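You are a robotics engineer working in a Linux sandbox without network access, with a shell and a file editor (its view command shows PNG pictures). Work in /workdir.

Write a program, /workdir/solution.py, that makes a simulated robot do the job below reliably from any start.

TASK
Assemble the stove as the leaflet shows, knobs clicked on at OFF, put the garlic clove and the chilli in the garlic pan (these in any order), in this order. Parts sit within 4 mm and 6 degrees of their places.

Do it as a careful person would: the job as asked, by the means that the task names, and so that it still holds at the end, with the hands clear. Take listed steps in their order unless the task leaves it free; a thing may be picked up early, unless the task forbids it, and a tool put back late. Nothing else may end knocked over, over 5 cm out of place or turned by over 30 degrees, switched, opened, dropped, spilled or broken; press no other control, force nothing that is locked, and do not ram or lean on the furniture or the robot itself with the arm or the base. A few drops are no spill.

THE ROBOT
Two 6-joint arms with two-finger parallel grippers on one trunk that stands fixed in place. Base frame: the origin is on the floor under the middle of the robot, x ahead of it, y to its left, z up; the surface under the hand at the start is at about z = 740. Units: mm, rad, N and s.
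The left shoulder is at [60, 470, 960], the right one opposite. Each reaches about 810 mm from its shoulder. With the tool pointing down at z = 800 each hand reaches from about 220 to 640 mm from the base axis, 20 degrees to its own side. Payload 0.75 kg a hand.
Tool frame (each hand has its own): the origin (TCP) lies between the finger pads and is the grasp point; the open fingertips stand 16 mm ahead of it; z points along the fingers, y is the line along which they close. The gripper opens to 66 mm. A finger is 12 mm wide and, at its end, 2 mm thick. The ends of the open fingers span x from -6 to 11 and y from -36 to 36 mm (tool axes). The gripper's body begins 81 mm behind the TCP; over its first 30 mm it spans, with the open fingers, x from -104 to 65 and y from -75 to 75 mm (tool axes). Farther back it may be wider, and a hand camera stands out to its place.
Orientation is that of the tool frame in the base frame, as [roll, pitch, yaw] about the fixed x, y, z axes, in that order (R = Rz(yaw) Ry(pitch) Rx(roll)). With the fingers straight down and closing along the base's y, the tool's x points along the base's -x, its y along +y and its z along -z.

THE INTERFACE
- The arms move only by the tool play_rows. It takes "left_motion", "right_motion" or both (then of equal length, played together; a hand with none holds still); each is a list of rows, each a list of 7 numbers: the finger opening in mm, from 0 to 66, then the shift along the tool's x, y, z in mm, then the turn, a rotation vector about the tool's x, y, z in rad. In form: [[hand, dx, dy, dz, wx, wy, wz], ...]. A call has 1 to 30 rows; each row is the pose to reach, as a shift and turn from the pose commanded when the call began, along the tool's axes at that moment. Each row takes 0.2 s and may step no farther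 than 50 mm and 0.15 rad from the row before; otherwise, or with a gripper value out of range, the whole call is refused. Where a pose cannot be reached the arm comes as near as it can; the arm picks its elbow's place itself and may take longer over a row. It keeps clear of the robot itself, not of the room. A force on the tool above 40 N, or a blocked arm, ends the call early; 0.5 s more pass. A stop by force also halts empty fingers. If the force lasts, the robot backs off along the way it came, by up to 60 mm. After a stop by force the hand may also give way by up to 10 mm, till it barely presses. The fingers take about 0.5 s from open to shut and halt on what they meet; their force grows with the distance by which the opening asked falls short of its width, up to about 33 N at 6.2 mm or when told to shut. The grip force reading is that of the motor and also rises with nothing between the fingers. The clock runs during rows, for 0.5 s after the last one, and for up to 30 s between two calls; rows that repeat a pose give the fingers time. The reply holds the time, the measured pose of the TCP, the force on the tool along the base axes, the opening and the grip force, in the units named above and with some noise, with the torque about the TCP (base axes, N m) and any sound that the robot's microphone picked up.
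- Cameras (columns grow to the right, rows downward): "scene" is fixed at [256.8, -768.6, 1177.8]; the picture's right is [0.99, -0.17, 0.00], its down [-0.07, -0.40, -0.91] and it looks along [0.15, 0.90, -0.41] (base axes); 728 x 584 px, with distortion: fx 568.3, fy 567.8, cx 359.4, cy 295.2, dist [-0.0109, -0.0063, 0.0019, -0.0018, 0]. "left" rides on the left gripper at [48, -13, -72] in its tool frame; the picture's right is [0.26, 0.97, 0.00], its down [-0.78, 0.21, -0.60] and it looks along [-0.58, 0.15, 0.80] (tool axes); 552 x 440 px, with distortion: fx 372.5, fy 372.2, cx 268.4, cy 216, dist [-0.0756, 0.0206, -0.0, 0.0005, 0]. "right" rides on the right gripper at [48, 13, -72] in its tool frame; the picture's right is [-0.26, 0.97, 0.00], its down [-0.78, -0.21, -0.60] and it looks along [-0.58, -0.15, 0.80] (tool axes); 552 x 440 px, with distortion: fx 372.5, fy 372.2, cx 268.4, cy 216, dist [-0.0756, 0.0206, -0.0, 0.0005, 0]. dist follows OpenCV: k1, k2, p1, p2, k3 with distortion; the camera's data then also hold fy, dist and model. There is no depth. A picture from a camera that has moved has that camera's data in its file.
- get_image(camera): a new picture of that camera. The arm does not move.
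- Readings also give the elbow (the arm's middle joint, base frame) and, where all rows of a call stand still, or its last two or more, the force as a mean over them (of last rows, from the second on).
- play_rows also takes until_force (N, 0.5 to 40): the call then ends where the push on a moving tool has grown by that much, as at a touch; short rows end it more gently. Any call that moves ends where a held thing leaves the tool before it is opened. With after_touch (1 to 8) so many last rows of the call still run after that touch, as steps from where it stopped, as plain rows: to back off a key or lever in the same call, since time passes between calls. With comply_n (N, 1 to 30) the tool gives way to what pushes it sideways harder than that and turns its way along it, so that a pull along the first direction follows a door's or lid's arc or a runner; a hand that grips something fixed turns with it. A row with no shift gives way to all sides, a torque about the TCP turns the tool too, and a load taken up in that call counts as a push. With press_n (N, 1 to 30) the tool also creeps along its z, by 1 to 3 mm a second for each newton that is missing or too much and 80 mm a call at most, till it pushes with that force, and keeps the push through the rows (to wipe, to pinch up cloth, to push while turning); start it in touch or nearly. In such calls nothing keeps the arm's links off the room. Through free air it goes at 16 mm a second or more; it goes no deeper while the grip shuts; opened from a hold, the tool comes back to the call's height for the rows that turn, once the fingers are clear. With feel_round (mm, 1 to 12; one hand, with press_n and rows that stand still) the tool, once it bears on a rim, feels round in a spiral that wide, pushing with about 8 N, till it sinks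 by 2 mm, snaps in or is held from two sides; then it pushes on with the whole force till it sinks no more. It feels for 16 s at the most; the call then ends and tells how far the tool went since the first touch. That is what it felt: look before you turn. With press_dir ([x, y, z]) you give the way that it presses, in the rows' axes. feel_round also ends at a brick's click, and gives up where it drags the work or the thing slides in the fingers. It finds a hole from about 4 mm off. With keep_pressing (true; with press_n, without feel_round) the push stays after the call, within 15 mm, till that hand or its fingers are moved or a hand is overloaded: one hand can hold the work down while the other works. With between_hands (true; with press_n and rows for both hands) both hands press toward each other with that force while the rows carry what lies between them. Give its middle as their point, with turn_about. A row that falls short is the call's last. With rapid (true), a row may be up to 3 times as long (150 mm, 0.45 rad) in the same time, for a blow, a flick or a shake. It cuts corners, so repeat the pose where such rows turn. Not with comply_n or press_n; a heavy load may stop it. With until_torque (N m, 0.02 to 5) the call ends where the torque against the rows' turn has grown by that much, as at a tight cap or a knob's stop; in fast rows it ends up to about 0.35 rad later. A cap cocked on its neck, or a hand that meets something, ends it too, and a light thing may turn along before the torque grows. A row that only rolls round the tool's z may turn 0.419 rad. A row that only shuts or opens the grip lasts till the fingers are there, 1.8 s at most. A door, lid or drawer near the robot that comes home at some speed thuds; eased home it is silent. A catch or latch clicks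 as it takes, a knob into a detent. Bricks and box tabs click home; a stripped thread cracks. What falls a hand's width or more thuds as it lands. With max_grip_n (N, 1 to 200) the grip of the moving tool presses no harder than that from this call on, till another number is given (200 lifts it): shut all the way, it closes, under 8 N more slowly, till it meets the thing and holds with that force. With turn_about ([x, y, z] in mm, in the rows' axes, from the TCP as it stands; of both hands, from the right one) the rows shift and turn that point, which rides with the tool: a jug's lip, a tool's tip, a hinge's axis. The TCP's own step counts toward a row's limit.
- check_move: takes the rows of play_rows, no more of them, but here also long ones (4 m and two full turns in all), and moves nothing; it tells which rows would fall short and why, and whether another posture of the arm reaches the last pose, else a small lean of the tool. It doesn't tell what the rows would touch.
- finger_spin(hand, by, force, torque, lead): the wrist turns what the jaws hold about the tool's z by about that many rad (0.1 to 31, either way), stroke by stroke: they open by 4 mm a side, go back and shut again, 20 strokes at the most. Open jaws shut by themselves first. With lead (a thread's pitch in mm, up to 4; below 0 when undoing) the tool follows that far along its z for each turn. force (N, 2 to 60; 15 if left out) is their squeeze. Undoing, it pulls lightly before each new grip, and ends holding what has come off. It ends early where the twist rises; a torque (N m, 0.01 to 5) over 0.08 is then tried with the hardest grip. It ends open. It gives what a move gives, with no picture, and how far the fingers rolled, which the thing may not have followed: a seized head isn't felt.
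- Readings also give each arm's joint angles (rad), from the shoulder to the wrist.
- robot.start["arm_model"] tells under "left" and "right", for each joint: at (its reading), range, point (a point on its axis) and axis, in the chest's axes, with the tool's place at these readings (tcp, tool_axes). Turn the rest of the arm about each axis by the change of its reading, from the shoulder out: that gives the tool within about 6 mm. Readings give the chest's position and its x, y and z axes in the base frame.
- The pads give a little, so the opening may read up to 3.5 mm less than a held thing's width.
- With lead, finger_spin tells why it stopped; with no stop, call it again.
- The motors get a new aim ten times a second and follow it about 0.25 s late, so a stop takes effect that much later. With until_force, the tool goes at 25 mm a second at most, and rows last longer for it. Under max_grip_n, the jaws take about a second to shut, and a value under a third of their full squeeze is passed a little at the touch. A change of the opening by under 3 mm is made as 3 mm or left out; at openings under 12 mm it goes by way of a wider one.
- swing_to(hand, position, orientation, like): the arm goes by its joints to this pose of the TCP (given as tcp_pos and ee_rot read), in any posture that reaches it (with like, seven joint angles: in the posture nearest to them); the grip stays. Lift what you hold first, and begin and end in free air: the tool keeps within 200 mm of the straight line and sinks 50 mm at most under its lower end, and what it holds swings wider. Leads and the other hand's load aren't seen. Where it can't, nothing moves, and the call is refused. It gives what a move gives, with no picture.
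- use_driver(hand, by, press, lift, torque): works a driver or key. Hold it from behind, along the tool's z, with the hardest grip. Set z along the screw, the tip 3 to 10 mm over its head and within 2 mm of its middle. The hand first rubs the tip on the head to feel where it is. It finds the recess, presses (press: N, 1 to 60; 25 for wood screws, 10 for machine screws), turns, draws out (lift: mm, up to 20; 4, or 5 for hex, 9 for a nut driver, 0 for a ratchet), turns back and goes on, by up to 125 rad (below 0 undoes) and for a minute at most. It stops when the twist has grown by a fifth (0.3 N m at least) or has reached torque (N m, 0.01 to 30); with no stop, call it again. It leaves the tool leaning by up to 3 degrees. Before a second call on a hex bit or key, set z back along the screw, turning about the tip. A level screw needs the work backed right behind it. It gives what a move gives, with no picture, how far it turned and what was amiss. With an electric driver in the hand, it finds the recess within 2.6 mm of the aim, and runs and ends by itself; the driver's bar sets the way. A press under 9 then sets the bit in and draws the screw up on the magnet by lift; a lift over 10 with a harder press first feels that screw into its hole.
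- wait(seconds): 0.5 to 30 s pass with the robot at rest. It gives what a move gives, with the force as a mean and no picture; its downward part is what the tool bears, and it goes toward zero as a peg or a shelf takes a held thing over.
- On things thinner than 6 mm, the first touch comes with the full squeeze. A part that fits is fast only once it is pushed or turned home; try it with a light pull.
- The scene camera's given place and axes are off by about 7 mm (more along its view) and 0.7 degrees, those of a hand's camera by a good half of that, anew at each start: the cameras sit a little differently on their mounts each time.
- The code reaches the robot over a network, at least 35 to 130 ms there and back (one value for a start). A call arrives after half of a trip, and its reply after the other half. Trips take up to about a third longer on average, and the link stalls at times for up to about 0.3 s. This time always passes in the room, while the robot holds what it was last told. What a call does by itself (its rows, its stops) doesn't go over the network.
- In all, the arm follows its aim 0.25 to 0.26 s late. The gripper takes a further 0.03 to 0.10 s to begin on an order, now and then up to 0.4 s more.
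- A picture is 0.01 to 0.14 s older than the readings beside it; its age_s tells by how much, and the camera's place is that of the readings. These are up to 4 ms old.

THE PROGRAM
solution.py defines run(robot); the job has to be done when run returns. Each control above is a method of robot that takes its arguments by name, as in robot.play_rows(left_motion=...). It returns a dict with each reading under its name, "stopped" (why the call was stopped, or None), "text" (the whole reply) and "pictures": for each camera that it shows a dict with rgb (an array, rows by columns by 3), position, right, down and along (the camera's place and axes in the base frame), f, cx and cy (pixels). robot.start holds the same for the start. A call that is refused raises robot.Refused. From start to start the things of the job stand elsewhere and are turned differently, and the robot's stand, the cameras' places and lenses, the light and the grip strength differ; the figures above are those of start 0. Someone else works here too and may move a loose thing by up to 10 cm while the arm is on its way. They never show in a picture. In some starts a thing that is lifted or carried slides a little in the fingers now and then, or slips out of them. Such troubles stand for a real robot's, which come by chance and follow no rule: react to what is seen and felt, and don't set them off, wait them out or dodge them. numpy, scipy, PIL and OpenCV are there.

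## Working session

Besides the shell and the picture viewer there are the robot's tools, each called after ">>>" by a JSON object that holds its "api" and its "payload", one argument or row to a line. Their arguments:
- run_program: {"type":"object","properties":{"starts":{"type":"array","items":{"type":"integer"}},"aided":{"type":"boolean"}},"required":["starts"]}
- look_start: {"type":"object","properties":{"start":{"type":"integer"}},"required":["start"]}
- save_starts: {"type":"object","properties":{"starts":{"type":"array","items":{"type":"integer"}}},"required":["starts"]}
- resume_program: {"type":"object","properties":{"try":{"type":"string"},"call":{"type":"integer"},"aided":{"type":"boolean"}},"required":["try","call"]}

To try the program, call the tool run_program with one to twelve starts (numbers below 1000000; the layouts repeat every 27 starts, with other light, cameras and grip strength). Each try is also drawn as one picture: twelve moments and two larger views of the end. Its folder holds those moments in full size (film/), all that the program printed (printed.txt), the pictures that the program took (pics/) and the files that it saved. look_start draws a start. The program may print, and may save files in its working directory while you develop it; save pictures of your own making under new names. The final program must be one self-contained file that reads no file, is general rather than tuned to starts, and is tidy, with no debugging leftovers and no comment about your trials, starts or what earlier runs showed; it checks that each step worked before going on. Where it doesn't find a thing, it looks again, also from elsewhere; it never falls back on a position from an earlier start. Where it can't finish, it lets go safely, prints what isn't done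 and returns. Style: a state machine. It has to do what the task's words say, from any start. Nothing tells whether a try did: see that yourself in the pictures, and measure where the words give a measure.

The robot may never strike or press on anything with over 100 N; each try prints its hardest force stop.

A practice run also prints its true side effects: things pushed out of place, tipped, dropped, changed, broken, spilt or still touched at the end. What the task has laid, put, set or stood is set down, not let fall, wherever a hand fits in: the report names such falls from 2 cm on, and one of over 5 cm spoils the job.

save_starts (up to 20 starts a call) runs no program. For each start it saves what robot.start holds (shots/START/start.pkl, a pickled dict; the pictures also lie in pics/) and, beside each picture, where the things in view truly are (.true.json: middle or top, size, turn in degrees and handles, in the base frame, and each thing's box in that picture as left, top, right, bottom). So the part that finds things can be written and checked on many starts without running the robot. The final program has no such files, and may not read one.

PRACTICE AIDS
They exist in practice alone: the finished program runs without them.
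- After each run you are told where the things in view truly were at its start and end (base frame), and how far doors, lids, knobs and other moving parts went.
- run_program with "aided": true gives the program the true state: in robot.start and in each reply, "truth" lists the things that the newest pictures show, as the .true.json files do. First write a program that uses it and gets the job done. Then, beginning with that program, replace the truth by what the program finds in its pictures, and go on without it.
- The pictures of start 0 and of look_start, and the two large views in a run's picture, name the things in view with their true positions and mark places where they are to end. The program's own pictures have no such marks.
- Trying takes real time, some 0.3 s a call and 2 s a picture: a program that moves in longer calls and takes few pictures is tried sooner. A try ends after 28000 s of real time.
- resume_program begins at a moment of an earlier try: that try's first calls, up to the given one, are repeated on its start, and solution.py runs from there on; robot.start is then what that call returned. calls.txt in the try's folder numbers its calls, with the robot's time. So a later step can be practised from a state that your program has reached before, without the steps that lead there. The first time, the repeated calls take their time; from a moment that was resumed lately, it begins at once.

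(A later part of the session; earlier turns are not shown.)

```bash
cd /workdir; cat src/i_job.py
```

```text
# ---------------------------------------------------------------- the job

class State(enum.Enum):
    (CALIBRATE, SURVEY, PLAN, SEEK, APPROACH, GRASP, CARRY, SET_DOWN, CLICK, RELEASE, CHECK, CENTRE, RECOVER, REVIEW,
     FINISH) = range(15)


class Stopped(Exception):
    """A move in free air was cut short."""


SURVEY_SPOTS = {"right": [(-110, -370), (-110, -520), (30, -530), (30, -380), (170, -380), (170, -530)],
                "left": [(0, 380), (200, 380), (280, 0), (280, -170)]}
TRAY_KINDS = (BOWL, LARGE_HEAD, SMALL_HEAD, LARGE_CAP, SMALL_CAP, KNOB, SPOON, GARLIC, CHILLI)
HUNTING_GROUND = box_points(np.arange(-160, 330, 160), np.arange(-720, 600, 160), [TABLE_Z])
CERTAIN, SURE, LIKELY = 0.76, 0.7, 0.6
HOVER, DROOP = 24.0, 35.0
MOST_TRIES, MOST_STOPS = 10, 20


class Job:
    """The state machine: each state is a method that returns the next state."""

    def __init__(self, robot):
        self.robot = robot
        self.arms = [Arm(robot, "left"), Arm(robot, "right")]
        self.scene = Scene()
        self.steps = leaflet()
        self.arm = self.step = self.move = self.held = self.source = None
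        self.surveys = self.stops = self.setbacks = 0

    def run(self):
        state = State.CALIBRATE
        while state:
            try:
                state = getattr(self, state.name.lower())()
            except (Stopped, self.robot.Refused):
                state = State.RECOVER if state not in (State.CALIBRATE, State.FINISH) else None
        undone = [step.name for step in self.steps if not step.done]
        print("Not done: " + "; ".join(undone) if undone else "All done.")

    # ---- moving and looking

    def park(self):
        arm = self.arm
        if arm:
            home = arm.calibration.foot @ upright(330, -arm.mirror * 430, 950) @ DOWN
            self.travel(arm, home)
            self.arm = None

    def travel(self, arm, goal):
        """Brings the arm to the goal, the other one being out of the way."""
        if self.arm is not arm:
            self.park()
            self.arm = arm
        arm.synchronise()
        arm.drift = np.eye(4)
        load = self.load() if self.held is not None else None
        if not arm.follow(route(arm, self.scene, goal, load, 22 + 12 * self.setbacks)):
            raise Stopped

    def load(self):
        self.step.thing.pose = self.arm.pose @ self.held
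        return self.step.thing

    def look(self, corrected=True):
        """A view from the working arm, whose own pose may be corrected by the stove where that shows."""
        arm = self.arm
        view = arm.view(arm.picture(), arm.joints)
        if self.held is not None:
            self.load()
        near = np.linalg.norm(LETTERING.points - view.pose[:3, 3], axis=1) < 190
        match = self.bare(view).locate(STOVE + LETTERING[near], (0.8, 0.8, 0.6, 0.003, 0.003, 0.003), (6, 4, 2.5, 2))
        if corrected and match.visible.sum() > 25 and match.found > 0.75:
            arm.drift = match.pose @ inverse(view.pose) @ arm.drift
            view.pose = match.pose
        return view

    def bare(self, view):
        """The view without the things that lie on the stove or above it."""
        return view.without(hull for thing in self.scene.things if thing.pose[2, 3] > TRAY_Z + 25
                            for hull in thing.hulls())

    def relocate(self):
        """Looks whether the stove has been shifted; if so the frame follows it, and True is given."""
        views = [self.look_at((x, y, TOP_Z), 260, swing, self.arms[:1], False)
                 for x, y, swing in ((-80, -160, 0.0), (-80, 170, 0.0), (80, -170, 0.6), (80, 170, 0.6))]
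        match = fit([self.bare(view) for view in views if view], STOVE, np.eye(4), (8, 8, 1e-3, 1e-5, 1e-5, 0.03),
                    (30, 18, 10, 5, 2.5))
        if match.found < 0.65 or np.abs(apply(match.pose, OUTLINE.points) - OUTLINE.points).max() < 1.5:
            return False
        back = inverse(match.pose)
        for arm in self.arms:
            arm.calibration.start_from(back @ arm.calibration.origin)
        self.scene.to_base = self.scene.to_base @ match.pose
        for thing in self.scene.things:
            if thing.pose[2, 3] < TRAY_Z + 25 or thing is self.step.thing:
                thing.pose = back @ thing.pose
        return True

    def look_at(self, target, distance, swing=0.0, arms=None, corrected=True, exposed=False):
        """A view of the target from whichever arm can take it, or None."""
        for arm in arms or sorted(self.arms, key=lambda arm: np.linalg.norm(arm.shoulder - target)):
            pose = viewpoint(arm, self.scene, np.array(target, float), distance, swing, exposed=exposed)
            if pose is not None:
                arm.opening = OPEN
                self.travel(arm, pose)
                return self.look(corrected)
        return None

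    def note_things(self, view, kinds, centre, radius):
        """Adds to the scene what the view shows of these kinds, standing on the table or on the stove."""
        for kind in kinds:
            for level in kind.levels:
                for thing in kind.candidates(view, (centre[0], centre[1], level), radius):
                    if thing.merit > LIKELY and abs(self.scene.floor(thing.pose[:3, 3]) - level) < 15:
                        self.scene.add(thing)

    def missing(self):
        """The kinds of which fewer things are known than the job needs."""
        kinds = [step.kind for step in self.steps]
        known = [thing.kind.name for thing in self.scene.things if thing.headed]
        return [kind for kind in dict.fromkeys(kinds) if known.count(kind.name) < kinds.count(kind)]

    def guesses(self, view, centre, radius):
        """What in the view may be the step's thing, in any of its guises; the best first."""
        things = [thing for guise in self.step.kind.guises for thing in guise.candidates(view, centre, radius)]
        return sorted((thing for thing in things if thing.merit > 0.55 and self.scene.admits(thing)),
                      key=Thing.rank, reverse=True)

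    def examine(self, guess):
        """The thing that close looks from three sides show where it was guessed to be, or None."""
        centre = np.r_[guess.middle()[:2], guess.bottom()]
        target = apply(guess.pose, guess.kind.focus)
        views = [self.look_at(target, 190 + guess.kind.radius / 2, swing, exposed=True) for swing in (0.0, 1.1, -1.1)]
        views, things = list(filter(None, views)), []
        for view in views:
            guesses = self.guesses(view, centre, 25) + [guess]
            for guise in self.step.kind.guises:
                things += [guise.confirm(each.pose, view, views)
                           for each in [each for each in guesses if each.kind is guise][:2]]
        return max((thing for thing in things if thing.merit > CERTAIN and thing.headed and self.scene.admits(thing)),
                   key=Thing.rank, default=None)

    def verdict(self):
        """Marks the step as done if its thing sits right; otherwise gives the state that comes next for it."""
        step, offset = self.step, (self.step.thing.pose - self.step.places[0].pose)[:3, 3]
        step.done = step.misfit(step.thing) < 1 and step.places[0].clicks == step.clicked
        near = step.kind.rim and np.hypot(*offset[:2]) < 17 and offset[2] < 15 and not step.done
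        step.nudges += bool(near)
        return State.CENTRE if near and step.nudges % 4 else State.PLAN

    def track(self, view, thing, tilt=0.01):
        """The thing as this view shows it near its known pose, or None."""
        kind, tilt = thing.kind, max(tilt, thing.kind.sway / 3)
        spread = (2.5, 2.5, 1.5, tilt, tilt, min(0.1, 3 / kind.radius) if kind.period else 1e-4)
        sights = [kind.near(view, thing.pose, thing.pose, spread, 40)]
        if (sights[0].merit < 0.85 or not sights[0].headed) and lean(thing.pose) < 0.15:
            sights += kind.candidates(view, thing.pose[:3, 3], 25)
        best = max(sights, key=Thing.rank)
        return best if best.merit > LIKELY and best.headed else None

    def inspect(self, step):
        """Measures where the step's thing lies, from two sides unless it is plainly right; tells whether it showed."""
        thing, kind, views = step.thing, step.kind, []
        tilt = 0.01 if kind.period else 0.04
        for swing in (0.0, 0.9, -0.9, 1.8):
            view = self.look_at(apply(thing.pose, kind.focus), 190 + kind.radius / 2, swing, self.arms)
            sight = view and self.track(view, thing, tilt)
            if sight:
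                views = [view] + views * bool(np.linalg.norm((sight.pose - thing.pose)[:3, 3]) < 8)
                thing.pose = kind.refine(views, sight.pose, (2, 2, 2, tilt, tilt, 0.03)).pose if views[1:] else sight.pose
                if len(views) == 2 or step.misfit(thing) < 0.7:
                    break
        return bool(views)

    # ---- handling

    def sight_load(self):
        """Measures how the thing lies in the fingers, if it shows there."""
        view, kind, tool = self.look(), self.step.thing.kind, self.arm.pose
        pose, spread = tool @ self.held, (2.5, 1, 2, 0.012, 0.05, 0.015)
        if kind.hang:
            spread = (2, 1.5, 2.5, 0.04, 0.06, 0.04)
            pose = max((kind.near(view, tool, tool @ self.move.drooping(self.held, droop), spread, 10)
                        for droop in np.arange(0, kind.hang - slope_of(self.move.grasp) + 0.5, 0.07)), key=Thing.rank).pose
        sight = kind.near(view, tool, pose, spread)
        if sight.merit > (LIKELY if kind.hang else SURE):
            self.held = inverse(tool) @ sight.pose

    def holding(self):
        return self.arm.opening == 0 and self.arm.width > max(0.8, self.step.thing.kind.width - 8)

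    def resting(self):
        """The held thing's pose in the tool frame once its place bears it; one that hangs is levelled by that."""
        return self.move.drooping(self.held, 0.0) if self.step.kind.hang else self.held

    def over_goal(self, height):
        """The tool's pose that far over its last one; a hanging thing is kept with its heel over the heel's place."""
        move, heel, offset = self.move, self.step.kind.heel, np.array([0.0, 0.0, height])
        if heel:
            heel = move.across * heel[0] + [0, 0, heel[1]]
            droop = max(0.0, min(height / np.linalg.norm(move.pivot - heel), move.droop(self.held)))
            offset[:2] = (move.goal[:3, :3] @ (apply(rocked(heel, move.across, droop), move.pivot) - move.pivot))[:2]
        return moved(move.goal, offset) @ inverse(self.resting())

    def height(self):
        return (self.arm.pose @ self.resting())[2, 3] - self.move.goal[2, 3]

    def bring(self, height, tolerance=None):
        """Moves the held thing to this height over its goal; gives the height at which it then is."""
        arm, tool = self.arm, self.over_goal(height)
        if not (arm.settle(tool, tolerance, self.held[:3, 3]) if tolerance else arm.move(tool, 5.0, free=False)):
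            raise Stopped
        return self.height()

    def push(self, force, **options):
        """Presses straight down with the force; gives the height over the goal that the thing comes to."""
        arm = self.arm
        down = arm.pose[:3, :3].T @ [0, 0, -1]
        arm.play([arm.command] * 10, press_n=force, press_dir=down.tolist(), max_grip_n=200, **options)
        height = self.height()
        arm.synchronise()
        return height

    def let_go(self, opening, overlap=0.0):
        """Opens the fingers and draws them clear; they go on opening while one of them lies under the thing."""
        arm = self.arm
        arm.synchronise()
        arm.grip(opening)
        self.held, start = None, arm.pose
        for back in np.arange(3, overlap + 1, 3):
            arm.opening = opening + 2 * back
            arm.move(start @ shift(z=-back), free=False)
        if not arm.move(start @ shift(z=-BACK), 9.0):
            raise Stopped

    def try_again(self):
        """Carries the held thing to its goal anew or, if that keeps failing, back to where it was taken."""
        self.setbacks += 1
        if self.setbacks == 3:
            self.move.place, self.move.goal = Place(self.source, tolerance=np.inf), self.source
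        return State.CARRY if self.setbacks < 6 else State.FINISH

    # ---- the states

    def calibrate(self):
        """Finds the stove and fits both arms' errors to pictures of it."""
        left, right = self.arms
        shots = {arm: [(self.robot.start["pictures"][arm.side], arm.joints)] for arm in self.arms}
        for arm in self.arms:
            arm.synchronise()
        right.move(shift(330, -330, 1000) @ DOWN)
        for count, (x, y) in enumerate(itertools.product((400, 300, 520), (150, 330))):
            left.move(aimed(left, np.array([x, y, TOP_Z]), 320, 0.4, -0.2))
            shots[left].append((left.picture(), left.joints))
            stove = find_stove([left.view(*shot) for shot in shots[left]]) if count else None
            if stove is not None:
                break
        else:
            return State.FINISH
        origin, self.scene.to_base = inverse(stove), stove
        for arm in self.arms:
            arm.calibration.start_from(origin)
            for (x, y), distance, swing, pitch in CALIBRATION_VIEWS[arm.side]:
                pose = viewpoint(arm, self.scene, np.array([x, y, TOP_Z]), distance, swing, pitch)
                if pose is not None:
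                    self.travel(arm, pose)
                    shots[arm].append((arm.picture(), arm.joints))
            if calibrate(arm, shots[arm]) < 4:
                return State.FINISH
            origin = arm.calibration.foot
        return State.SURVEY

    def survey(self):
        """Looks over the table round the stove for the things that are missing, each time from other places."""
        swing, scale = (0.0, 0.5, -0.5, 0.9)[self.surveys % 4], 1 + 0.12 * (self.surveys % 3)
        self.surveys += 1
        wanted = self.missing()
        for arm in self.arms[::-1]:
            kinds = [kind for kind in wanted if (kind in TRAY_KINDS) == (arm.side == "right") or self.surveys > 2]
            for x, y in SURVEY_SPOTS[arm.side] if kinds else ():
                view = self.look_at((x * scale, y * scale, TRAY_Z), 280 * scale, swing, [arm])
                if view:
                    self.note_things(view, kinds, (x * scale, y * scale), 190)
        return State.SURVEY if self.missing() and self.surveys < 3 else State.PLAN

    def plan(self):
        """Chooses the thing, the arm and the grasp for the first step that isn't done."""
        step = self.step = next((step for step in self.steps if not step.done), None)
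        if step is None or not step.reviewed:
            return State.REVIEW
        step.tries += 1
        if step.tries > MOST_TRIES:
            return State.FINISH
        wanted = sum(other.kind is step.kind and not other.done for other in self.steps)
        free = [thing for thing in self.scene.things if thing.kind is step.kind and thing.step is None]
        choice = [step.thing] if step.thing else sorted(free, key=Thing.rank)[-wanted:]
        if not choice:
            return State.SURVEY
        moves = {thing: plan(self.arms, self.scene, step, thing) for thing in choice if thing.headed}
        step.thing = min(choice, key=lambda thing: moves[thing].cost if moves.get(thing) else np.inf)
        step.thing.step, self.move = step, moves.get(step.thing)
        return State.APPROACH if self.move else State.SEEK

    def seek(self):
        """Looks for the step's thing, whichever way it lies: round its last place first, then farther and farther."""
        step, lost = self.step, self.step.thing
        self.scene.things.remove(lost)
        last, refuted = lost.middle(), []
        grid = sorted(HUNTING_GROUND, key=lambda spot: np.linalg.norm((spot - last)[:2]))
        for count, spot in enumerate([last] * 3 + grid[:14] + [last] * 2):
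            view = self.look_at((spot[0], spot[1], self.scene.floor(spot)), 260 + step.kind.radius / 2,
                                (0, 1.1, -1.1, 0.5, -0.5)[(count + step.tries - 1) % 5])
            levels = {*step.kind.levels, step.places[0].pose[2, 3]} if view else ()
            guesses = [guess for level in levels for guess in self.guesses(view, (spot[0], spot[1], level), 130)]
            for guess in sorted(guesses, key=Thing.rank, reverse=True)[:3]:
                if all(np.linalg.norm(guess.middle() - other.middle()) > 25 for other in refuted):
                    refuted.append(guess)
                    thing = self.examine(guess)
                    if thing:
                        step.thing, thing.step = thing, step
                        self.scene.things.append(thing)
                        step.confirmed = np.linalg.norm(thing.middle() - last) < 4
                        return self.verdict()
        return State.FINISH

    def approach(self):
        """Brings the open fingers before the thing and looks whether it is still there."""
        step, arm, thing = self.step, self.move.arm, self.step.thing
        step.picks.append((arm, thing.pose @ self.move.grasp))
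        arm.opening = thing.kind.gape
        self.travel(arm, thing.pose @ self.move.grasp @ shift(z=-BACK))
        sight = self.track(self.look(), thing) or step.confirmed and thing
        step.confirmed = False
        if not sight:
            return State.SEEK
        change = apply(sight.pose, thing.kind.corners) - apply(thing.pose, thing.kind.corners)
        thing.pose = sight.pose
        return State.GRASP if np.linalg.norm(change, axis=1).max() < 14 else State.PLAN

    def grasp(self):
        arm, thing, place = self.arm, self.step.thing, self.move.place
        tool = thing.pose @ self.move.grasp
        if not (arm.settle(tool @ shift(z=-24), 1.5) and arm.move(tool, 6.0, free=False)):
            raise Stopped
        if np.linalg.norm(arm.pose[:3, 3] - tool[:3, 3]) > 1.2:
            arm.move(tool, 6.0, free=False)
        before = arm.pose
        arm.grip(0, thing.kind.force)
        if not self.holding() or arm.width > thing.kind.width + 6:
            self.let_go(thing.kind.gape)
            return State.PLAN
        self.held = inverse(before if thing.kind.hang else arm.pose) @ thing.pose
        self.held[1, 3] = inverse(self.move.grasp)[1, 3]
        self.source, self.setbacks, arm.heard = thing.pose, 0, ""
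        if abs(thing.pose[2, 3] - TRAY_Z) < 3 and lean(thing.pose) < 0.05:
            self.scene.vacated.append(thing.pose[:3, 3])
        on_spindle = place.clicks and np.linalg.norm(thing.pose[:3, 3] - place.pose[:3, 3]) < 6
        return State.CLICK if on_spindle else State.CARRY

    def carry(self):
        arm = self.arm
        if not arm.move(moved(arm.pose, (0, 0, 20)), 5.0):
            raise Stopped
        if self.step.kind.hang:
            self.held = self.move.drooping(self.held, self.step.kind.hang - slope_of(self.move.grasp))
        self.travel(arm, self.over_goal(self.move.place.entry + HOVER + DROOP * bool(self.step.kind.hang)))
        self.sight_load()
        return State.SET_DOWN if self.holding() else State.RECOVER

    def set_down(self):
        """Lines the thing up over its place and lowers it till it is borne."""
        place = self.move.place
        for height in np.arange(self.height() - 18, place.entry + 15, -18):
            self.bring(height, 2.5)
        self.bring(place.entry + 7, 1.5)
        if place.exact:
            self.sight_load()
        self.bring(place.entry + 4, 0.7 if place.exact else 1.5)
        if place.gap is not None:
            self.bring(place.gap + 3)
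            self.bring(place.gap)
            return State.RELEASE
        for aim in np.r_[np.arange(place.entry - 2, 3, -6), 0, -3, -6, -9]:
            height = self.bring(aim)
            if height - aim > 2.2:
                break
        if place.entry and height > 3.5 and self.push(10, feel_round=4) > 3.5:
            return self.try_again()
        return State.CLICK if place.clicks else State.RELEASE

    def click(self):
        """Turns the knob to OFF if need be, and presses it till it is heard to snap on."""
        if abs(wrap(heading(self.load().pose) - heading(self.move.goal))) > 0.05:
            self.bring(self.height())
        for force in (25, 30, 30):
            self.push(force)
            self.step.clicked |= "snap" in self.arm.heard
            if self.step.clicked:
                break
        return State.RELEASE

    def release(self):
        thing, pose = self.step.thing, self.arm.pose @ self.resting()
        thing.pose = pose if thing.kind.waist else upright(*pose[:2, 3], self.move.goal[2, 3], heading(pose))
        self.let_go(thing.kind.gape, self.move.place.overlap)
        self.setbacks = 0
        if thing.kind.waist:
            return State.SEEK
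        return State.CHECK if self.move.place in self.step.places else State.PLAN

    def check(self):
        """Looks whether the thing sits in its place."""
        if not self.inspect(self.step):
            return State.SEEK
        return State.CHECK if self.step.misfit(self.step.thing) >= 1 and self.relocate() else self.verdict()

    def centre(self):
        """Pushes a drip bowl or the pan home with the pad of an open finger."""
        step, arm = self.step, self.arms[0]
        step.tries += 1
        push = best_push(arm, self.scene, step.thing, step.places[0].pose)
        if push is None or step.tries > MOST_TRIES:
            return State.PLAN
        start, end, way = push
        arm.opening = PUSH_GAPE
        self.travel(arm, start @ shift(z=-BACK))
        if not arm.settle(start @ shift(z=-18), 1.0):
            raise Stopped
        arm.move(start, 5.0, free=False)
        extra = 0.0
        for _ in range(4):
            arm.move(moved(end, extra * way), 2.0, free=False)
            lack = (apply(end, TIPS_Z * UP) - apply(arm.pose, TIPS_Z * UP)) @ way
            extra = min(extra + lack, 6.0)
            if lack < 0.5:
                break
        arm.synchronise()
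        arm.move(moved(arm.pose, -4 * way), free=False)
        arm.move(arm.pose @ shift(z=-BACK), 9.0)
        step.thing.pose = step.places[0].pose.copy()
        return State.CHECK

    def recover(self):
        """After a stop: a thing still held is carried anew, a lost one is sought."""
        self.stops += 1
        if self.stops > MOST_STOPS:
            return State.FINISH
        if self.held is not None and self.holding():
            return self.try_again()
        lost = self.held is not None and self.load()
        self.setbacks = 0 if lost else min(self.setbacks + 1, 3)
        self.let_go(lost.kind.gape if lost else self.arm.opening)
        if not lost:
            self.relocate()
        return State.SEEK if lost else State.PLAN

    def review(self):
        """Looks again at the open parts that the coming step covers, or at last at all; a shifted one is done anew."""
        coming, done = self.step, [step for step in self.steps if step.done]
        for step in done:
            if (not coming or coming.covers(step)) and not any(other.covers(step) for other in done):
                self.step, seen = step, self.inspect(step)
                if not seen or step.misfit(step.thing) > 1.25:
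                    step.done, step.tries = False, step.tries + 1
                    return State.CHECK if step.tries <= MOST_TRIES else State.FINISH
        if coming:
            coming.reviewed = True
        return State.PLAN if coming else State.FINISH

    def finish(self):
        """Lowers a thing still held till it touches, lets go and takes the hand away."""
        if self.held is not None:
            drop = TABLE_Z - self.load().pose[2, 3]
            self.arm.move(moved(self.arm.pose, (0, 0, drop)), 5.0, free=False, until_force=8)
            self.let_go(self.step.thing.kind.gape)
        self.park()
        return None


def run(robot):
    Job(robot).run()
```

```bash
cd /workdir; cat tools/ed.py tools/rl.py tools/marks.py dev/log.py dev/trace.py dev/part.py dev/offset.py; cat tools/core.py
```

```text
def ed(f,*pairs):
    p='/workdir/'+f; s=open(p).read()
    for a,b in zip(pairs[::2],pairs[1::2]):
        assert s.count(a)==1,(f,s.count(a),a[:80]); s=s.replace(a,b)
    open(p,'w').write(s)
from core import *
import json
from lg import rdir
class Run:
    def __init__(s,name):
        s.dir=rdir(name); s.log=pickle.load(open(s.dir+'/log.pkl','rb')); s.start=int(s.dir.split('start')[1])
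        s.calls={e['n']:e for e in s.log if e['t']=='call'}
        s.views={}
        for e in s.log:
            if e['t']=='view': s.views[(e['n'],e['side'])]=e
        from lay import truth
        s.t0=truth(s.start%27); b=s.t0['table stove body'][0]; s.S=upright(b[0],b[1],0,np.radians(b[3]+90))
    def pic(s,n,side):
        if n==0: f=f'{s.dir}/pics/000_{side}'
        else:
            fs=sorted((x for x in glob.glob(s.dir+'/pics/*.png') if not x.split('/')[-1].startswith('000_')),key=lambda x:int(x.split('/')[-1].split('_')[0])); ns=[k for k in sorted(s.calls) if s.calls[k]['name']=='get_image']
            f=fs[ns.index(n)][:-4]; assert f.endswith(side)
        p=json.load(open(f+'.json')); p['rgb']=cv2.imread(f+'.png')[...,::-1].copy(); return p
    def view(s,n,side=None):
        side=side or s.calls[n]['kw']['camera']; e=s.views[(n,side)]; tool=e['pose']@inverse(e['mount'])
        v=View(s.pic(n,side),e['pose']).without(apply(tool,h) for h in finger_pair(FINGER_HULL,e['width'])); v.tool=tool; v.e=e; v.n=n; return v
    def truth(s,n=None):
        out=[]
        for t in s.calls[n]['o'].get('truth',[]):
            if 'centre' in t: out.append((t['name'],apply(inverse(s.S),t['centre']),np.radians(t.get('yaw',0))-heading(s.S),t))
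        return out
def label(im,t):
    im=np.ascontiguousarray(im); cv2.putText(im,str(t),(4,14),0,0.5,(0,0,0),3); cv2.putText(im,str(t),(4,14),0,0.5,(255,255,0),1); return im
class Fake:
    def __init__(s,st): s.start=pickle.load(open(f'/workdir/shots/{st%27}/start.pkl','rb'))
def recal(r,side,verbose=False):
    a=Arm(Fake(r.start),side); ks=[k for k,s in sorted(r.views) if s==side and not r.views[(k,s)].get('tag')]
    if side=='left': ks=ks[:10]
    shots=[(r.pic(k,side),r.views[(k,side)]['joints']) for k in ks]
    a.calibration.origin=r.views[(ks[-1],side)]['foot']; a.calibration.adopt(a.calibration.errors); n=calibrate(a,shots); a.ks=ks; a.shots=shots
    return a
def survey(name):
    import os
    r=Run(name); f=f'/workdir/view/cal_{name}.pkl'
    if not os.path.exists(f): pickle.dump({s:(lambda c:(c.origin,c.errors))(recal(r,s).calibration) for s in ('left','right')},open(f,'wb'))
    C=pickle.load(open(f,'rb')); out=[]
    for (n,side),e in sorted(r.views.items()):
        if e.get('tag'):
            a=Arm(Fake(r.start),side); a.calibration.origin=C[side][0]; a.calibration.adopt(C[side][1]); v=a.view(r.pic(n,side),e['joints']); v.n=n; v.side=side; out.append(v)
    return r,out
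def tr(r):
    return [(k,apply(inverse(r.S),p[:3]),np.radians(p[3])-heading(r.S)) for k,l in r.t0.items() for p in l]
from rl import *
def kind(name): return next(k for k in globals().values() if isinstance(k,Kind) and k.name==name)
if __name__=='__main__':
    r=Run(sys.argv[1]); ns=[int(a) for a in sys.argv[2:]]
    ims=[]
    for e in r.log:
        if e['t']=='mark' and e['n'] in ns:
            ns.remove(e['n']); v=r.view(e['n']); ims.append(label(overlay(v,kind(e['kind']).edges,e['pose'],flip=False),f"{e['n']} {e['tag']}"))
    for n in ns:
        v=r.view(n); ims.append(label(v.rgb[...,::-1].astype(np.uint8),n))
    c=2 if len(ims)<=4 else 3
    while len(ims)%c: ims.append(np.zeros_like(ims[0]))
    im=np.vstack([np.hstack(ims[i:i+c]) for i in range(0,len(ims),c)])
    cv2.imwrite('/workdir/view/m.png',im)


# ================= development harness
import pickle, time, traceback
np.set_printoptions(precision=1, suppress=True, linewidth=200)
LOG = []; OUT = open("out.txt", "w")
def note(*a): print(*a, file=OUT, flush=True)
class Proxy:
    def __init__(s, robot): s.r = robot; s.start = robot.start; s.Refused = robot.Refused; s.n = 0; s.truth = robot.start.get("truth"); s.clock = 0
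    def __getattr__(s, name):
        def call(**kw):
            s.n += 1
            o = getattr(s.r, name)(**kw); s.truth = o.get("truth") or s.truth; s.clock = o.get("clock", s.clock)
            LOG.append(dict(t="call", n=s.n, name=name, kw=kw, o={k: v for k, v in o.items() if k != "pictures"}))
            for p in o.get("pictures", {}).values(): p["n"] = s.n
            if o.get("stopped") or "press_n" in kw or "sound" in o.get("text", "") or "out of reach" in o.get("text", ""):
                note("  #%d" % s.n, name, "STOP" if o.get("stopped") else "", [l[:230] for l in o["text"].split("\n") if "out of" in l or not l.startswith(("left", "right", "chest", "clock", "truth", "stops so"))])
            return o
        return call
_view = Arm.view
def _logged_view(self, picture, joints):
    v = _view(self, picture, joints); v.n = picture.get("n", 0)
    LOG.append(dict(t="view", n=v.n, side=self.side, pose=v.pose, mount=self.calibration.mount, width=self.width, joints=joints, foot=self.calibration.foot))
    return v
Arm.view = _logged_view
def dev(main, robot):
    global ROBOT
    ROBOT = Proxy(robot); t0 = time.process_time()
    try: main(ROBOT)
    except Exception: note(traceback.format_exc()); print("CRASH", traceback.format_exc()[-300:])
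    finally: note("cpu", round(time.process_time() - t0)); pickle.dump(LOG, open("log.pkl", "wb"))
def P(T, ref=None):
    p = T[:3, 3] - (ref[:3, 3] if ref is not None else 0); t = np.degrees(T[:2, 2])
    return "(%.1f %.1f %.1f|%.1f %.1f %.0f)" % (*p, *t, np.degrees(wrap(heading(T) - (heading(ref) if ref is not None else 0))))
STOVE_T = []
def true_of(thing):
    out = []
    for t in ROBOT.truth or []:
        if t["name"] == "table stove body" and not STOVE_T: STOVE_T.append(upright(*t["centre"][:2], 0, np.radians(t["yaw"] + 90)))
    for t in ROBOT.truth or []:
        if STOVE_T and t["name"] == ("pan" if thing.kind.name == PAN.name else thing.kind.name):
            p = apply(inverse(STOVE_T[0]), t.get("centre", t.get("top"))); out.append((np.linalg.norm(p - thing.middle()), "T(%.0f %.0f %.0f|%s %.0f)" % (*p, t.get("tilt", ""), t["yaw"] - np.degrees(heading(STOVE_T[0])))))
    return min(out)[1] if out else ""
def wrapm(name, after):
    f = getattr(Job, name)
    def g(self, *a, **k):
        n = ROBOT.n + 1
        try: r = f(self, *a, **k)
        except (Stopped, ROBOT.Refused) as e: note("#%d" % ROBOT.n, name, "EXC", repr(e)[:200]); raise
        after(self, n, r, *a); return r
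    setattr(Job, name, g)
def snap(self, tag, thing=None):
    LOG.append(dict(t="mark", n=ROBOT.n, tag=tag, kind=thing.kind.name if thing else None, guise=thing and [g is thing.kind for g in thing.kind.guises].index(True), pose=thing.pose.copy() if thing else None, held=self.held))
SNAPS = {}
def _plan(self, n, r):
    m = self.move
    if r is State.APPROACH: note("#%d t=%.0f PLAN %s try %d %s cost %.1f tilt %.0f from %s to %s" % (ROBOT.n, ROBOT.clock, self.step.name, self.step.tries, m.arm.side, m.cost, np.degrees(lean(self.step.thing.pose @ m.grasp @ DOWN)), P(self.step.thing.pose), P(m.goal)))
    else: note("#%d PLAN ->" % ROBOT.n, r, self.step and self.step.name)
wrapm("plan", _plan)
wrapm("survey", lambda s, n, r: note("SURVEY", [k.name for k in s.missing()], "; ".join("%s %.2f%s %s" % (t.kind.name, t.merit, "" if t.headed else "?", P(t.pose)) for t in s.scene.things)))
wrapm("calibrate", lambda s, n, r: [note("CAL", a.side, a.calibration.errors[:6] * 1e3, a.calibration.errors[18:21], P(inverse(a.calibration.foot))) for a in s.arms])
def _look(s, n, v, *a):
    [e for e in LOG if e["t"] == "view"][-1].update(pose=v.pose); s._d = "d%s" % (s.arm.pose[:3, 3] - s.arm.calibration.tool(s.arm.joints)[:3, 3]); true_of(Thing(BOWL, np.eye(4)))
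wrapm("look", _look)
_near = Kind.near
def near(self, view, frame, pose, spread, *a):
    r = _near(self, view, frame, pose, spread, *a); LOG.append(dict(t="near", n=view.n, kind=self.name, guise=[g is self for g in self.guises].index(True), frame=frame, pose=pose, spread=spread, out=r.pose, merit=r.merit)); SNAPS["m"] = r.merit; return r
Kind.near = near
def _track(s, n, r, view, thing, *a):
    note("   #%d track" % ROBOT.n, s._d, "%.2f%s %s was %s" % (r.merit, "" if r.headed else "?", P(r.pose), P(thing.pose, r.pose)) if r else "NONE %.2f " % SNAPS["m"] + P(thing.pose), true_of(thing)); snap(s, "track", r or thing)
wrapm("track", _track)
wrapm("sight_load", lambda s, n, r: (note("   #%d load" % ROBOT.n, s._d, "%.2f" % SNAPS["m"], "" if SNAPS["m"] > SURE else "UNSEEN", "slid", P(s.move.grasp @ s.held), "at", P(s.load().pose), true_of(s.step.thing), "w", s.arm.width), snap(s, "load", s.step.thing)))
wrapm("grasp", lambda s, n, r: note("   #%d grasp" % ROBOT.n, r.name, "w", s.arm.width, s.arm.reply[s.arm.side + "_grasp_force"], P(s.move.grasp @ s.held) if s.held is not None else "MISSED"))
wrapm("bring", lambda s, n, r, h, *a: note("     #%d bring %.0f:" % (ROBOT.n, h), P(s.arm.pose @ s.resting(), s.move.goal), s.arm.reply[s.arm.side + "_contact_force"]))
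wrapm("push", lambda s, n, r, h, *a: note("     #%d push %.0f:" % (ROBOT.n, h), P(s.arm.pose @ s.resting(), s.move.goal), s.arm.reply[s.arm.side + "_contact_force"]))
wrapm("check", lambda s, n, r: note("   CHECK", "done" if s.step.done else "FAILED " + r.name, "%.2f" % s.step.misfit(s.step.thing)))
for _n in ("seek", "recover", "review", "centre", "try_again"): wrapm(_n, lambda s, n, r, _n=_n: note("#%d" % n, _n.upper(), r.name, s.step and s.step.thing and P(s.step.thing.pose)))
def D(t): return "g%d %.2f%s mid(%.0f %.0f %.0f) lean %.0f" % ([g is t.kind for g in t.kind.guises].index(True), t.merit, "" if t.headed else "?", *t.middle(), np.degrees(lean(t.pose)))
wrapm("examine", lambda s, n, r, g: (note("  #%d EXAMINE" % n, D(g), "->", r and D(r), true_of(r or g)), snap(s, "examine", r or g)))
for _n in ("travel",): wrapm(_n, lambda *a: None)
_follow = Arm.follow
def follow(self, poses, free=True, **k):
    r = _follow(self, poses, free, **k); miss = self.pose[:3, 3] - poses[-1][:3, 3]
    force = self.calibration.foot[:3, :3] @ self.reply[self.side + "_contact_force"]
    LOG.append(dict(t="follow", n=ROBOT.n, free=free, ok=r, miss=miss, force=force))
    if not r: note("  #%d blocked" % ROBOT.n, miss, force)
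    return r
Arm.follow = follow
def main(robot):
    job = Job(robot); tweak(job); job.run()
def tweak(job): pass
def run(robot): dev(main, robot)
wrapm("relocate", lambda s, n, r: note("#%d RELOCATE" % n, r, P(inverse(s.arms[0].calibration.origin))))
wrapm("look", lambda s, n, r, *a: None)
GOALS = {"drip bowl": [(35, 130, 805), (35, -130, 805)], "large burner head": [(35, 130, 807)], "small burner head": [(35, -130, 807)], "large burner cap": [(35, 130, 827)], "small burner cap": [(35, -130, 827)],
         "pan support": [(35, 130, 827, 0, 90), (35, -130, 827, 0, 90)], "stove knob": [(-104, 130, 823, 0, 360), (-104, -130, 823, 0, 360)], "stirring spoon": [(0, 0, 816, 0, 360)], "pan": [(35, -130, 848, -35, 360)],
         "garlic clove": [(35, -130, 856)], "chilli": [(35, -130, 856)]}
def judge():
    ROBOT.get_image(camera="scene"); last = {}
    for e in LOG:
        if e["t"] == "call":
            now = {}
            for t in e["o"].get("truth") or []: now.setdefault(t["name"], []).append(t)
            for name, ts in now.items():
                c = lambda t: np.array(t.get("centre", t.get("top")))
                old = sorted(last.get(name, []), key=lambda o: -min(np.linalg.norm(c(o) - c(t)) for t in ts))
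                last[name] = (ts + old)[:max(len(ts), len(GOALS.get(name, [0])))]
    if not last: return
    b = last["table stove body"][0]; S = upright(*b["centre"][:2], 0, np.radians(b["yaw"] + 90)); bad = []; worst = 0
    for name, goals in GOALS.items():
        for g in goals:
            d, t = min(((apply(inverse(S), t.get("centre", t.get("top"))) - g[:3], t) for t in last.get(name, [])), key=lambda a: np.linalg.norm(a[0]), default=(np.ones(3) * 999, {}))
            yaw = wrap(t.get("yaw", 0) - b["yaw"] - g[3], g[4]) if len(g) > 3 else 0
            food = name in ("garlic clove", "chilli"); off = np.linalg.norm(d) if not food else max(np.hypot(*d[:2]) / 14, abs(d[2]) / 2); worst = max(worst, off * (not food))
            if off > 4 or not food and np.hypot(yaw, t.get("tilt") or 0) > 6: bad.append("%s %s yaw %.0f tilt %s" % (name, d.round(), yaw, t.get("tilt")))
    note("JUDGE", "BAD " + "; ".join(bad) if bad else "OK", "worst %.1f" % worst, "stove", apply(inverse(STOVE_T[0]), b["centre"])[:2], "t=%.0f" % ROBOT.clock)
def main(robot):
    job = Job(robot); tweak(job); job.run(); judge()
MOST_TRIES = 4
def _missing(self):
    kinds = [step.kind for step in leaflet()]
    known = [thing.kind for thing in self.scene.things if thing.headed]
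    return [kind for kind in dict.fromkeys(kinds) if known.count(kind) < kinds.count(kind)]
Job.missing = _missing
def tweak(job): job.steps = [job.steps[k] for k in STEPS]
STEPS = [0, 1, 7, 11]
RNG = np.random.default_rng(int(time.time() * 1000)); OFF = set()
_set_down = Job.set_down
def set_down(self):
    if self.step.kind.rim and self.move.place.exact and self.step not in OFF:
        OFF.add(self.step); a = RNG.uniform(0, 6.28); d = RNG.uniform(4, 11)
        self.move.goal = moved(self.move.goal, (d * np.cos(a), d * np.sin(a), 0)) @ turn(z=RNG.uniform(-0.15, 0.15)); note("OFFSET", P(self.move.goal))
    return _set_down(self)
Job.set_down = set_down
import glob,pickle,sys
for _f in sorted(glob.glob('/workdir/src/[a-y]_*.py')): exec(compile(open(_f).read(),_f,'exec'))
np.set_printoptions(precision=2, suppress=True, linewidth=200)
sys.path.insert(0,'/workdir/tools')
from mont import mont
def given(pic):
    T=shift(*pic['position']); T[:3,:3]=Rotation.from_matrix(np.array([pic['right'],pic['down'],pic['along']]).T).as_matrix(); return T
def camT(c):
    T=shift(*c.p); T[:3,:3]=c.R; return T
def overlay(v,edges,T,size=None,pad=10,reach=2,flip=True):
    E=edges.at(T).seen_from(v.pose[:3,3]); px,n,seen,found=v.trace(E,reach); uv=v.project(E.points); good=(found>0)&(np.linalg.norm(px-uv,axis=1)<1.2)
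    im=v.rgb[...,::-1].astype(np.uint8).copy(); im[v.clear<0.5]=im[v.clear<0.5]//2+np.uint8([50,0,0]); lo=np.zeros(2); k=1
    if size and seen.any():
        lo=uv[seen].min(0)-pad; k=size/(uv[seen].max(0)+pad-lo).max()
        im=cv2.warpAffine(im,np.array([[k,0,-lo[0]*k],[0,k,-lo[1]*k]]),(size,size),flags=cv2.INTER_CUBIC)
    for p,g in zip((uv[seen]-lo)*k,good[seen]): cv2.circle(im,tuple(p.round().astype(int).tolist()),1,(0,255,0) if g else (255,0,255),-1)
    return np.ascontiguousarray(im[::-1,::-1]) if flip else im
```

```bash
cd /workdir/tools; python ev.py 24 | cut -c1-220 | head -120
```

```text
== 17
[bowl large t2 l 44] #110  NONE 0.41 (-42 -202 814|0 0 15) T(-43 -203 828|5 -79); #113 EX g0 0.87 mid(-42 -203 830) lean 2 T(-43 -203 828|5 -79)
[bowl small t1 r 47] #156  0.70 UNSEEN slid (-14 -12 -30|18 17 -2) at (28 -132 846|12 22 13) T(32 -127 858|27 -76) w 7.8
[pan small t1 l 30] #244  NONE 0.97 (47 -133 844|0 0 -121) T(50 -133 848| -120); CHECK FAILED CENTRE 5.01; Traceback (most recent call last):; TypeError: can't multiply sequence by non-int of type 'numpy.bool'
== 19
[bowl large t2 l 44] #112  NONE 0.43 (-40 -202 814|0 0 15) T(-42 -203 828|5 -78); #115 EX g0 0.83 mid(-42 -203 830) lean 2 T(-42 -203 828|5 -78)
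[bowl small t1 r 44] #178  0.66 UNSEEN slid (-5 -3 -15|11 -1 -2) at (31 -137 811|10 4 27) T(36 -135 823|12 -70) w 8.1
[pan small t1 l 29] #235  0.65 UNSEEN slid (0 -4 1|0 -1 -3) at (28 -131 932|-1 0 -128) T(32 -129 930| -128) w 3.6; #251  NONE 0.97 (33 -137 844|0 0 -126) T(36 -137 848| -127); #253  NONE 0.98 (33 -137 844|0 0 -126) T(36 
== 23
[bowl large t2 l 44] #97  NONE 0.38 (-41 -201 814|0 0 0) T(-42 -203 828|6 -93); #100 EX g0 0.86 mid(-44 -201 830) lean 2 T(-42 -203 828|6 -93)
[bowl small t1 l 44] #147  0.69 UNSEEN slid (-2 2 -14|10 -3 1) at (40 -122 864|8 7 62) T(44 -120 876|12 -34) w 8.7; #155  0.66 UNSEEN slid (-3 2 -14|11 -3 1) at (27 -133 811|8 7 69) T(31 -131 824|11 -27) w 8.7
[pan small t2 l 29] #256  NONE 0.92 (37 -138 844|0 0 -127) T(38 -129 848| -133); #258  NONE 0.95 (37 -138 844|0 0 -127) T(38 -129 848| -133); #260  NONE 0.94 (37 -138 844|0 0 -127) T(38 -129 848| -133); CHECK FAILED CENT
```

```bash
cd /workdir/tools; grep -n "track\|CHECK\|CENTRE" ../runs/024_start19/out.txt | tail -22; grep -n "track\|CHECK\|CENTRE" ../runs/024_start23/out.txt | tail -14; OMP_NUM_THREADS=1 python marks.py 24_23 256 258 260 262
```

```text
55:   #201 track d[-0.2  0.1 -0.1] 0.93 (37.4 -130.8 793.1|0.7 0.2 27) was (0.3 -0.5 -0.3|0.1 -0.2 -0) T(39 -131 805|0 -70)
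58:   #203 track d[0. 0. 0.] 0.85 (175.7 387.2 744.4|0.2 -0.2 84) was (-0.1 0.6 -0.9|0.2 -0.2 0) T(172 389 761|0 -96)
67:   #224 track d[0. 0. 0.] 0.93 (36.9 -131.0 809.0|0.2 0.1 -0) was (-0.5 0.6 1.0|0.0 0.0 0) T(38 -131 827|0 -180)
68:   CHECK done 0.65
70:   #226 track d[0. 0. 0.] 0.92 (36.5 -131.1 809.1|0.2 0.0 -0) was (0.3 0.0 -0.1|0.2 0.1 0) T(38 -131 827|0 -180)
73:   #228 track d[0. 0. 0.] 1.00 (281.2 25.0 739.6|-0.3 0.1 -95) was (-0.2 -1.9 0.2|-0.3 -0.2 0) T(281 26 744| -95)
84:   #251 track d[-0.1  0.1 -0.1] NONE 0.97 (33.8 -137.5 844.0|0.0 0.0 -126) T(36 -137 848| -127)
85:   #253 track d[ 0.1 -0.   0. ] NONE 0.98 (33.8 -137.5 844.0|0.0 0.0 -126) T(36 -137 848| -127)
86:   #255 track d[0. 0. 0.] 0.95 (34.5 -136.9 844.5|-0.3 0.0 -128) was (-0.8 -0.6 -0.5|0.0 0.0 2) T(36 -137 848| -127)
87:   #257 track d[ 0.2  0.  -0.1] NONE 0.94 (34.5 -136.9 844.5|-0.3 0.0 -128) T(36 -137 848| -127)
89:   CHECK FAILED CENTRE 2.47
90:#267 CENTRE CHECK (35.0 -130.0 844.0|0.0 0.0 -125)
91:   #279 track d[-0.1  0.1 -0. ] NONE 0.94 (35.0 -130.0 844.0|0.0 0.0 -125) T(36 -132 848| -127)
92:   #281 track d[ 0.1 -0.1  0. ] NONE 0.96 (35.0 -130.0 844.0|0.0 0.0 -125) T(36 -132 848| -127)
93:   #283 track d[0. 0. 0.] 0.98 (34.6 -131.7 844.2|-0.3 -0.1 -128) was (0.4 1.7 -0.2|0.0 0.0 3) T(36 -132 848| -127)
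94:   CHECK done 0.61
96:   #285 track d[-0.2 -0.  -0.1] 0.90 (37.3 129.0 792.9|-0.2 1.1 7) was (0.1 0.2 0.2|-0.5 1.1 0) T(36 129 805|0 -71)
97:   #287 track d[-0.2  0.  -0.2] 0.90 (37.4 129.3 793.3|-0.7 0.7 7) was (-0.1 -0.3 -0.5|-0.2 1.1 -0) T(36 129 805|0 -71)
98:   #289 track d[-0.1  0.1 -0.1] NONE 0.91 (34.6 -131.7 844.2|-0.3 -0.1 -128) T(36 -132 848| -127)
99:   #291 track d[-0.   0.1  0. ] NONE 0.96 (34.6 -131.7 844.2|-0.3 -0.1 -128) T(36 -132 848| -127)
100:   #293 track d[0. 0. 0.] 0.98 (34.4 -132.1 844.3|-0.2 -0.1 -128) was (0.1 0.4 -0.1|-0.3 -0.1 0) T(36 -132 848| -127)
101:   #295 track d[ 0.2  0.  -0. ] NONE 0.94 (34.4 -132.1 844.3|-0.2 -0.1 -128) T(36 -132 848| -127)
47:   #170 track d[-0.  -0.1 -0. ] 0.96 (33.2 -130.5 793.2|-0.2 0.2 68) was (-2.9 -3.3 -1.0|0.0 0.0 0) T(34 -131 805|0 -27)
48:   CHECK done 0.57
50:   #172 track d[-0.   0.1 -0.1] 0.98 (33.3 -130.7 793.1|-0.1 -0.2 68) was (-0.2 0.1 0.0|-0.2 0.2 -0) T(34 -131 805|0 -27)
53:   #174 track d[0. 0. 0.] 0.87 (202.5 370.5 742.6|0.1 0.2 86) was (-0.0 -0.1 -0.3|-0.0 0.2 0) T(198 372 761|0 -94)
62:   #202 track d[-0.2 -0.  -0.1] 0.90 (35.9 -129.2 809.5|-0.1 -0.2 -0) was (1.2 -1.2 0.5|0.0 0.0 0) T(37 -129 827|0 -180)
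63:   CHECK done 0.35
65:   #204 track d[-0.1 -0.  -0. ] 0.86 (35.9 -129.2 809.4|-0.1 -0.2 -0) was (-0.0 -0.0 0.1|-0.1 -0.2 -0) T(37 -129 827|0 -180)
68:   #206 track d[0. 0. 0.] 0.90 (255.2 -179.3 739.5|-0.1 0.4 85) was (-0.3 -0.9 -0.1|0.1 0.1 -1) T(257 -178 744| 85)
77:   #230 track d[0. 0. 0.] 0.92 (34.2 -130.3 843.6|-0.2 -0.4 60) was (2.0 0.6 0.4|0.0 0.0 -0) T(35 -130 848| 58)
87:   #256 track d[-0. -0.  0.] NONE 0.92 (37.0 -138.2 844.0|0.0 0.0 -127) T(38 -129 848| -133)
88:   #258 track d[ 0.  -0.1 -0. ] NONE 0.95 (37.0 -138.2 844.0|0.0 0.0 -127) T(38 -129 848| -133)
89:   #260 track d[ 0.  -0.1  0. ] NONE 0.94 (37.0 -138.2 844.0|0.0 0.0 -127) T(38 -129 848| -133)
90:   #263 track d[-0.  0.  0.] 0.86 (37.3 -129.9 844.1|0.0 0.2 -133) was (-0.3 -8.3 -0.1|0.0 0.0 6) T(38 -129 848| -133)
92:   CHECK FAILED CENTRE 1.92Traceback (most recent call last):
  File "/workdir/tools/marks.py", line 10, in <module>
    v=r.view(n); ims.append(label(v.rgb[...,::-1].astype(np.uint8),n))
  File "/workdir/tools/rl.py", line 20, in view
    side=side or s.calls[n]['kw']['camera']; e=s.views[(n,side)]; tool=e['pose']@inverse(e['mount'])
                 ~~~~~~~~~~~~~~~~^^^^^^^^^^
KeyError: 'camera'
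```

View /workdir/view/m.png

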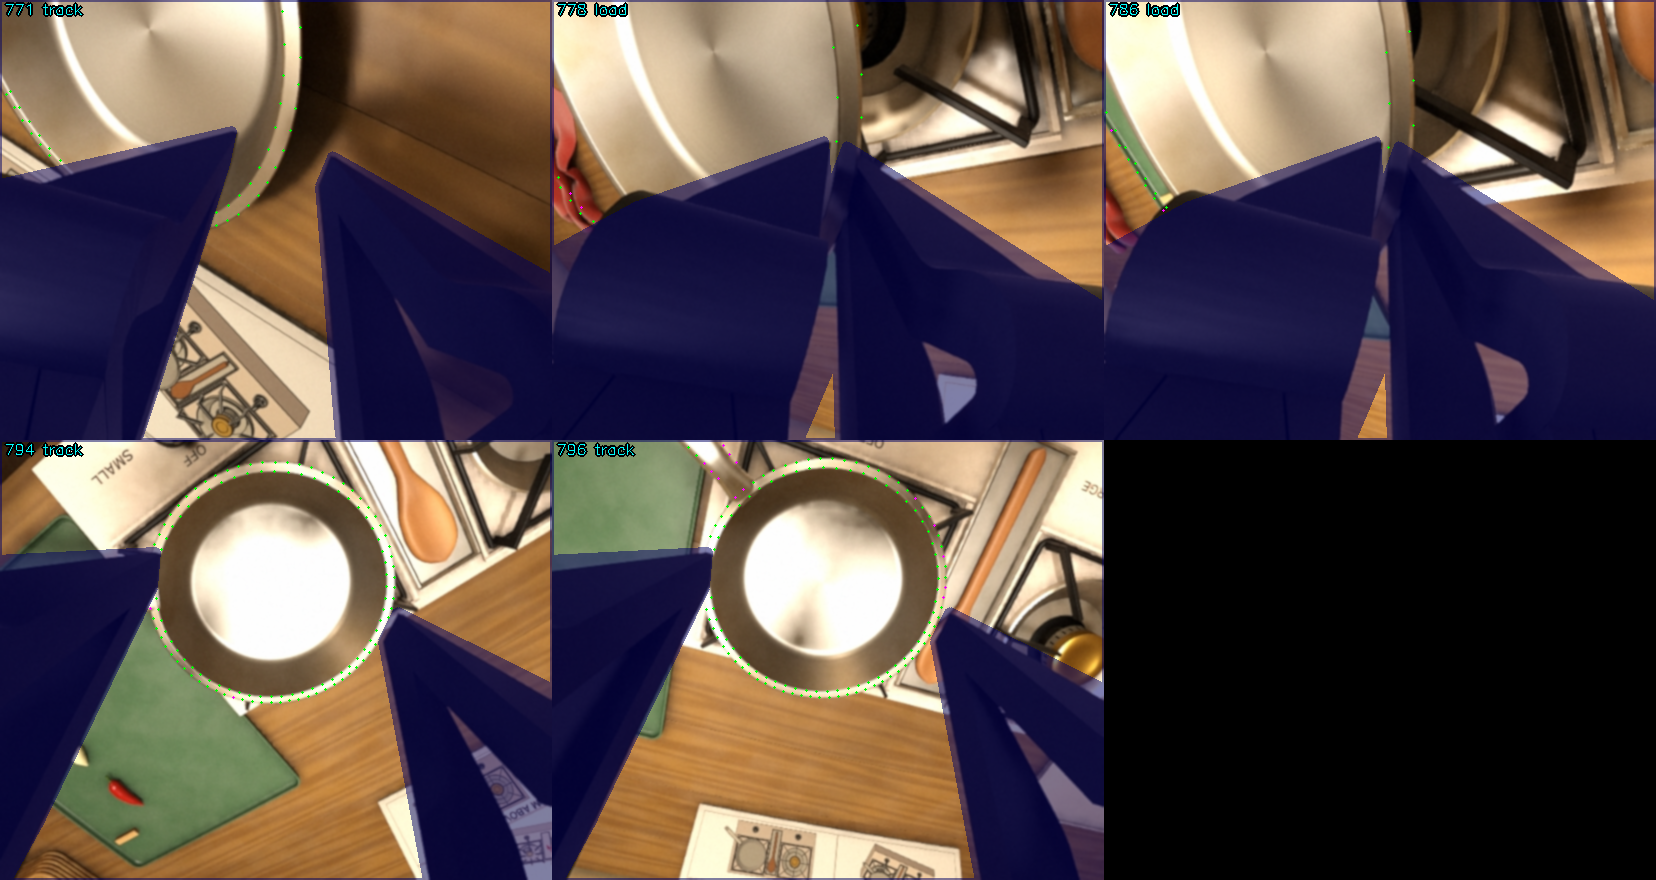

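```bash
cd /workdir/tools; OMP_NUM_THREADS=1 python marks.py 24_23 256 258 260 263
```

```text
(no output)
```

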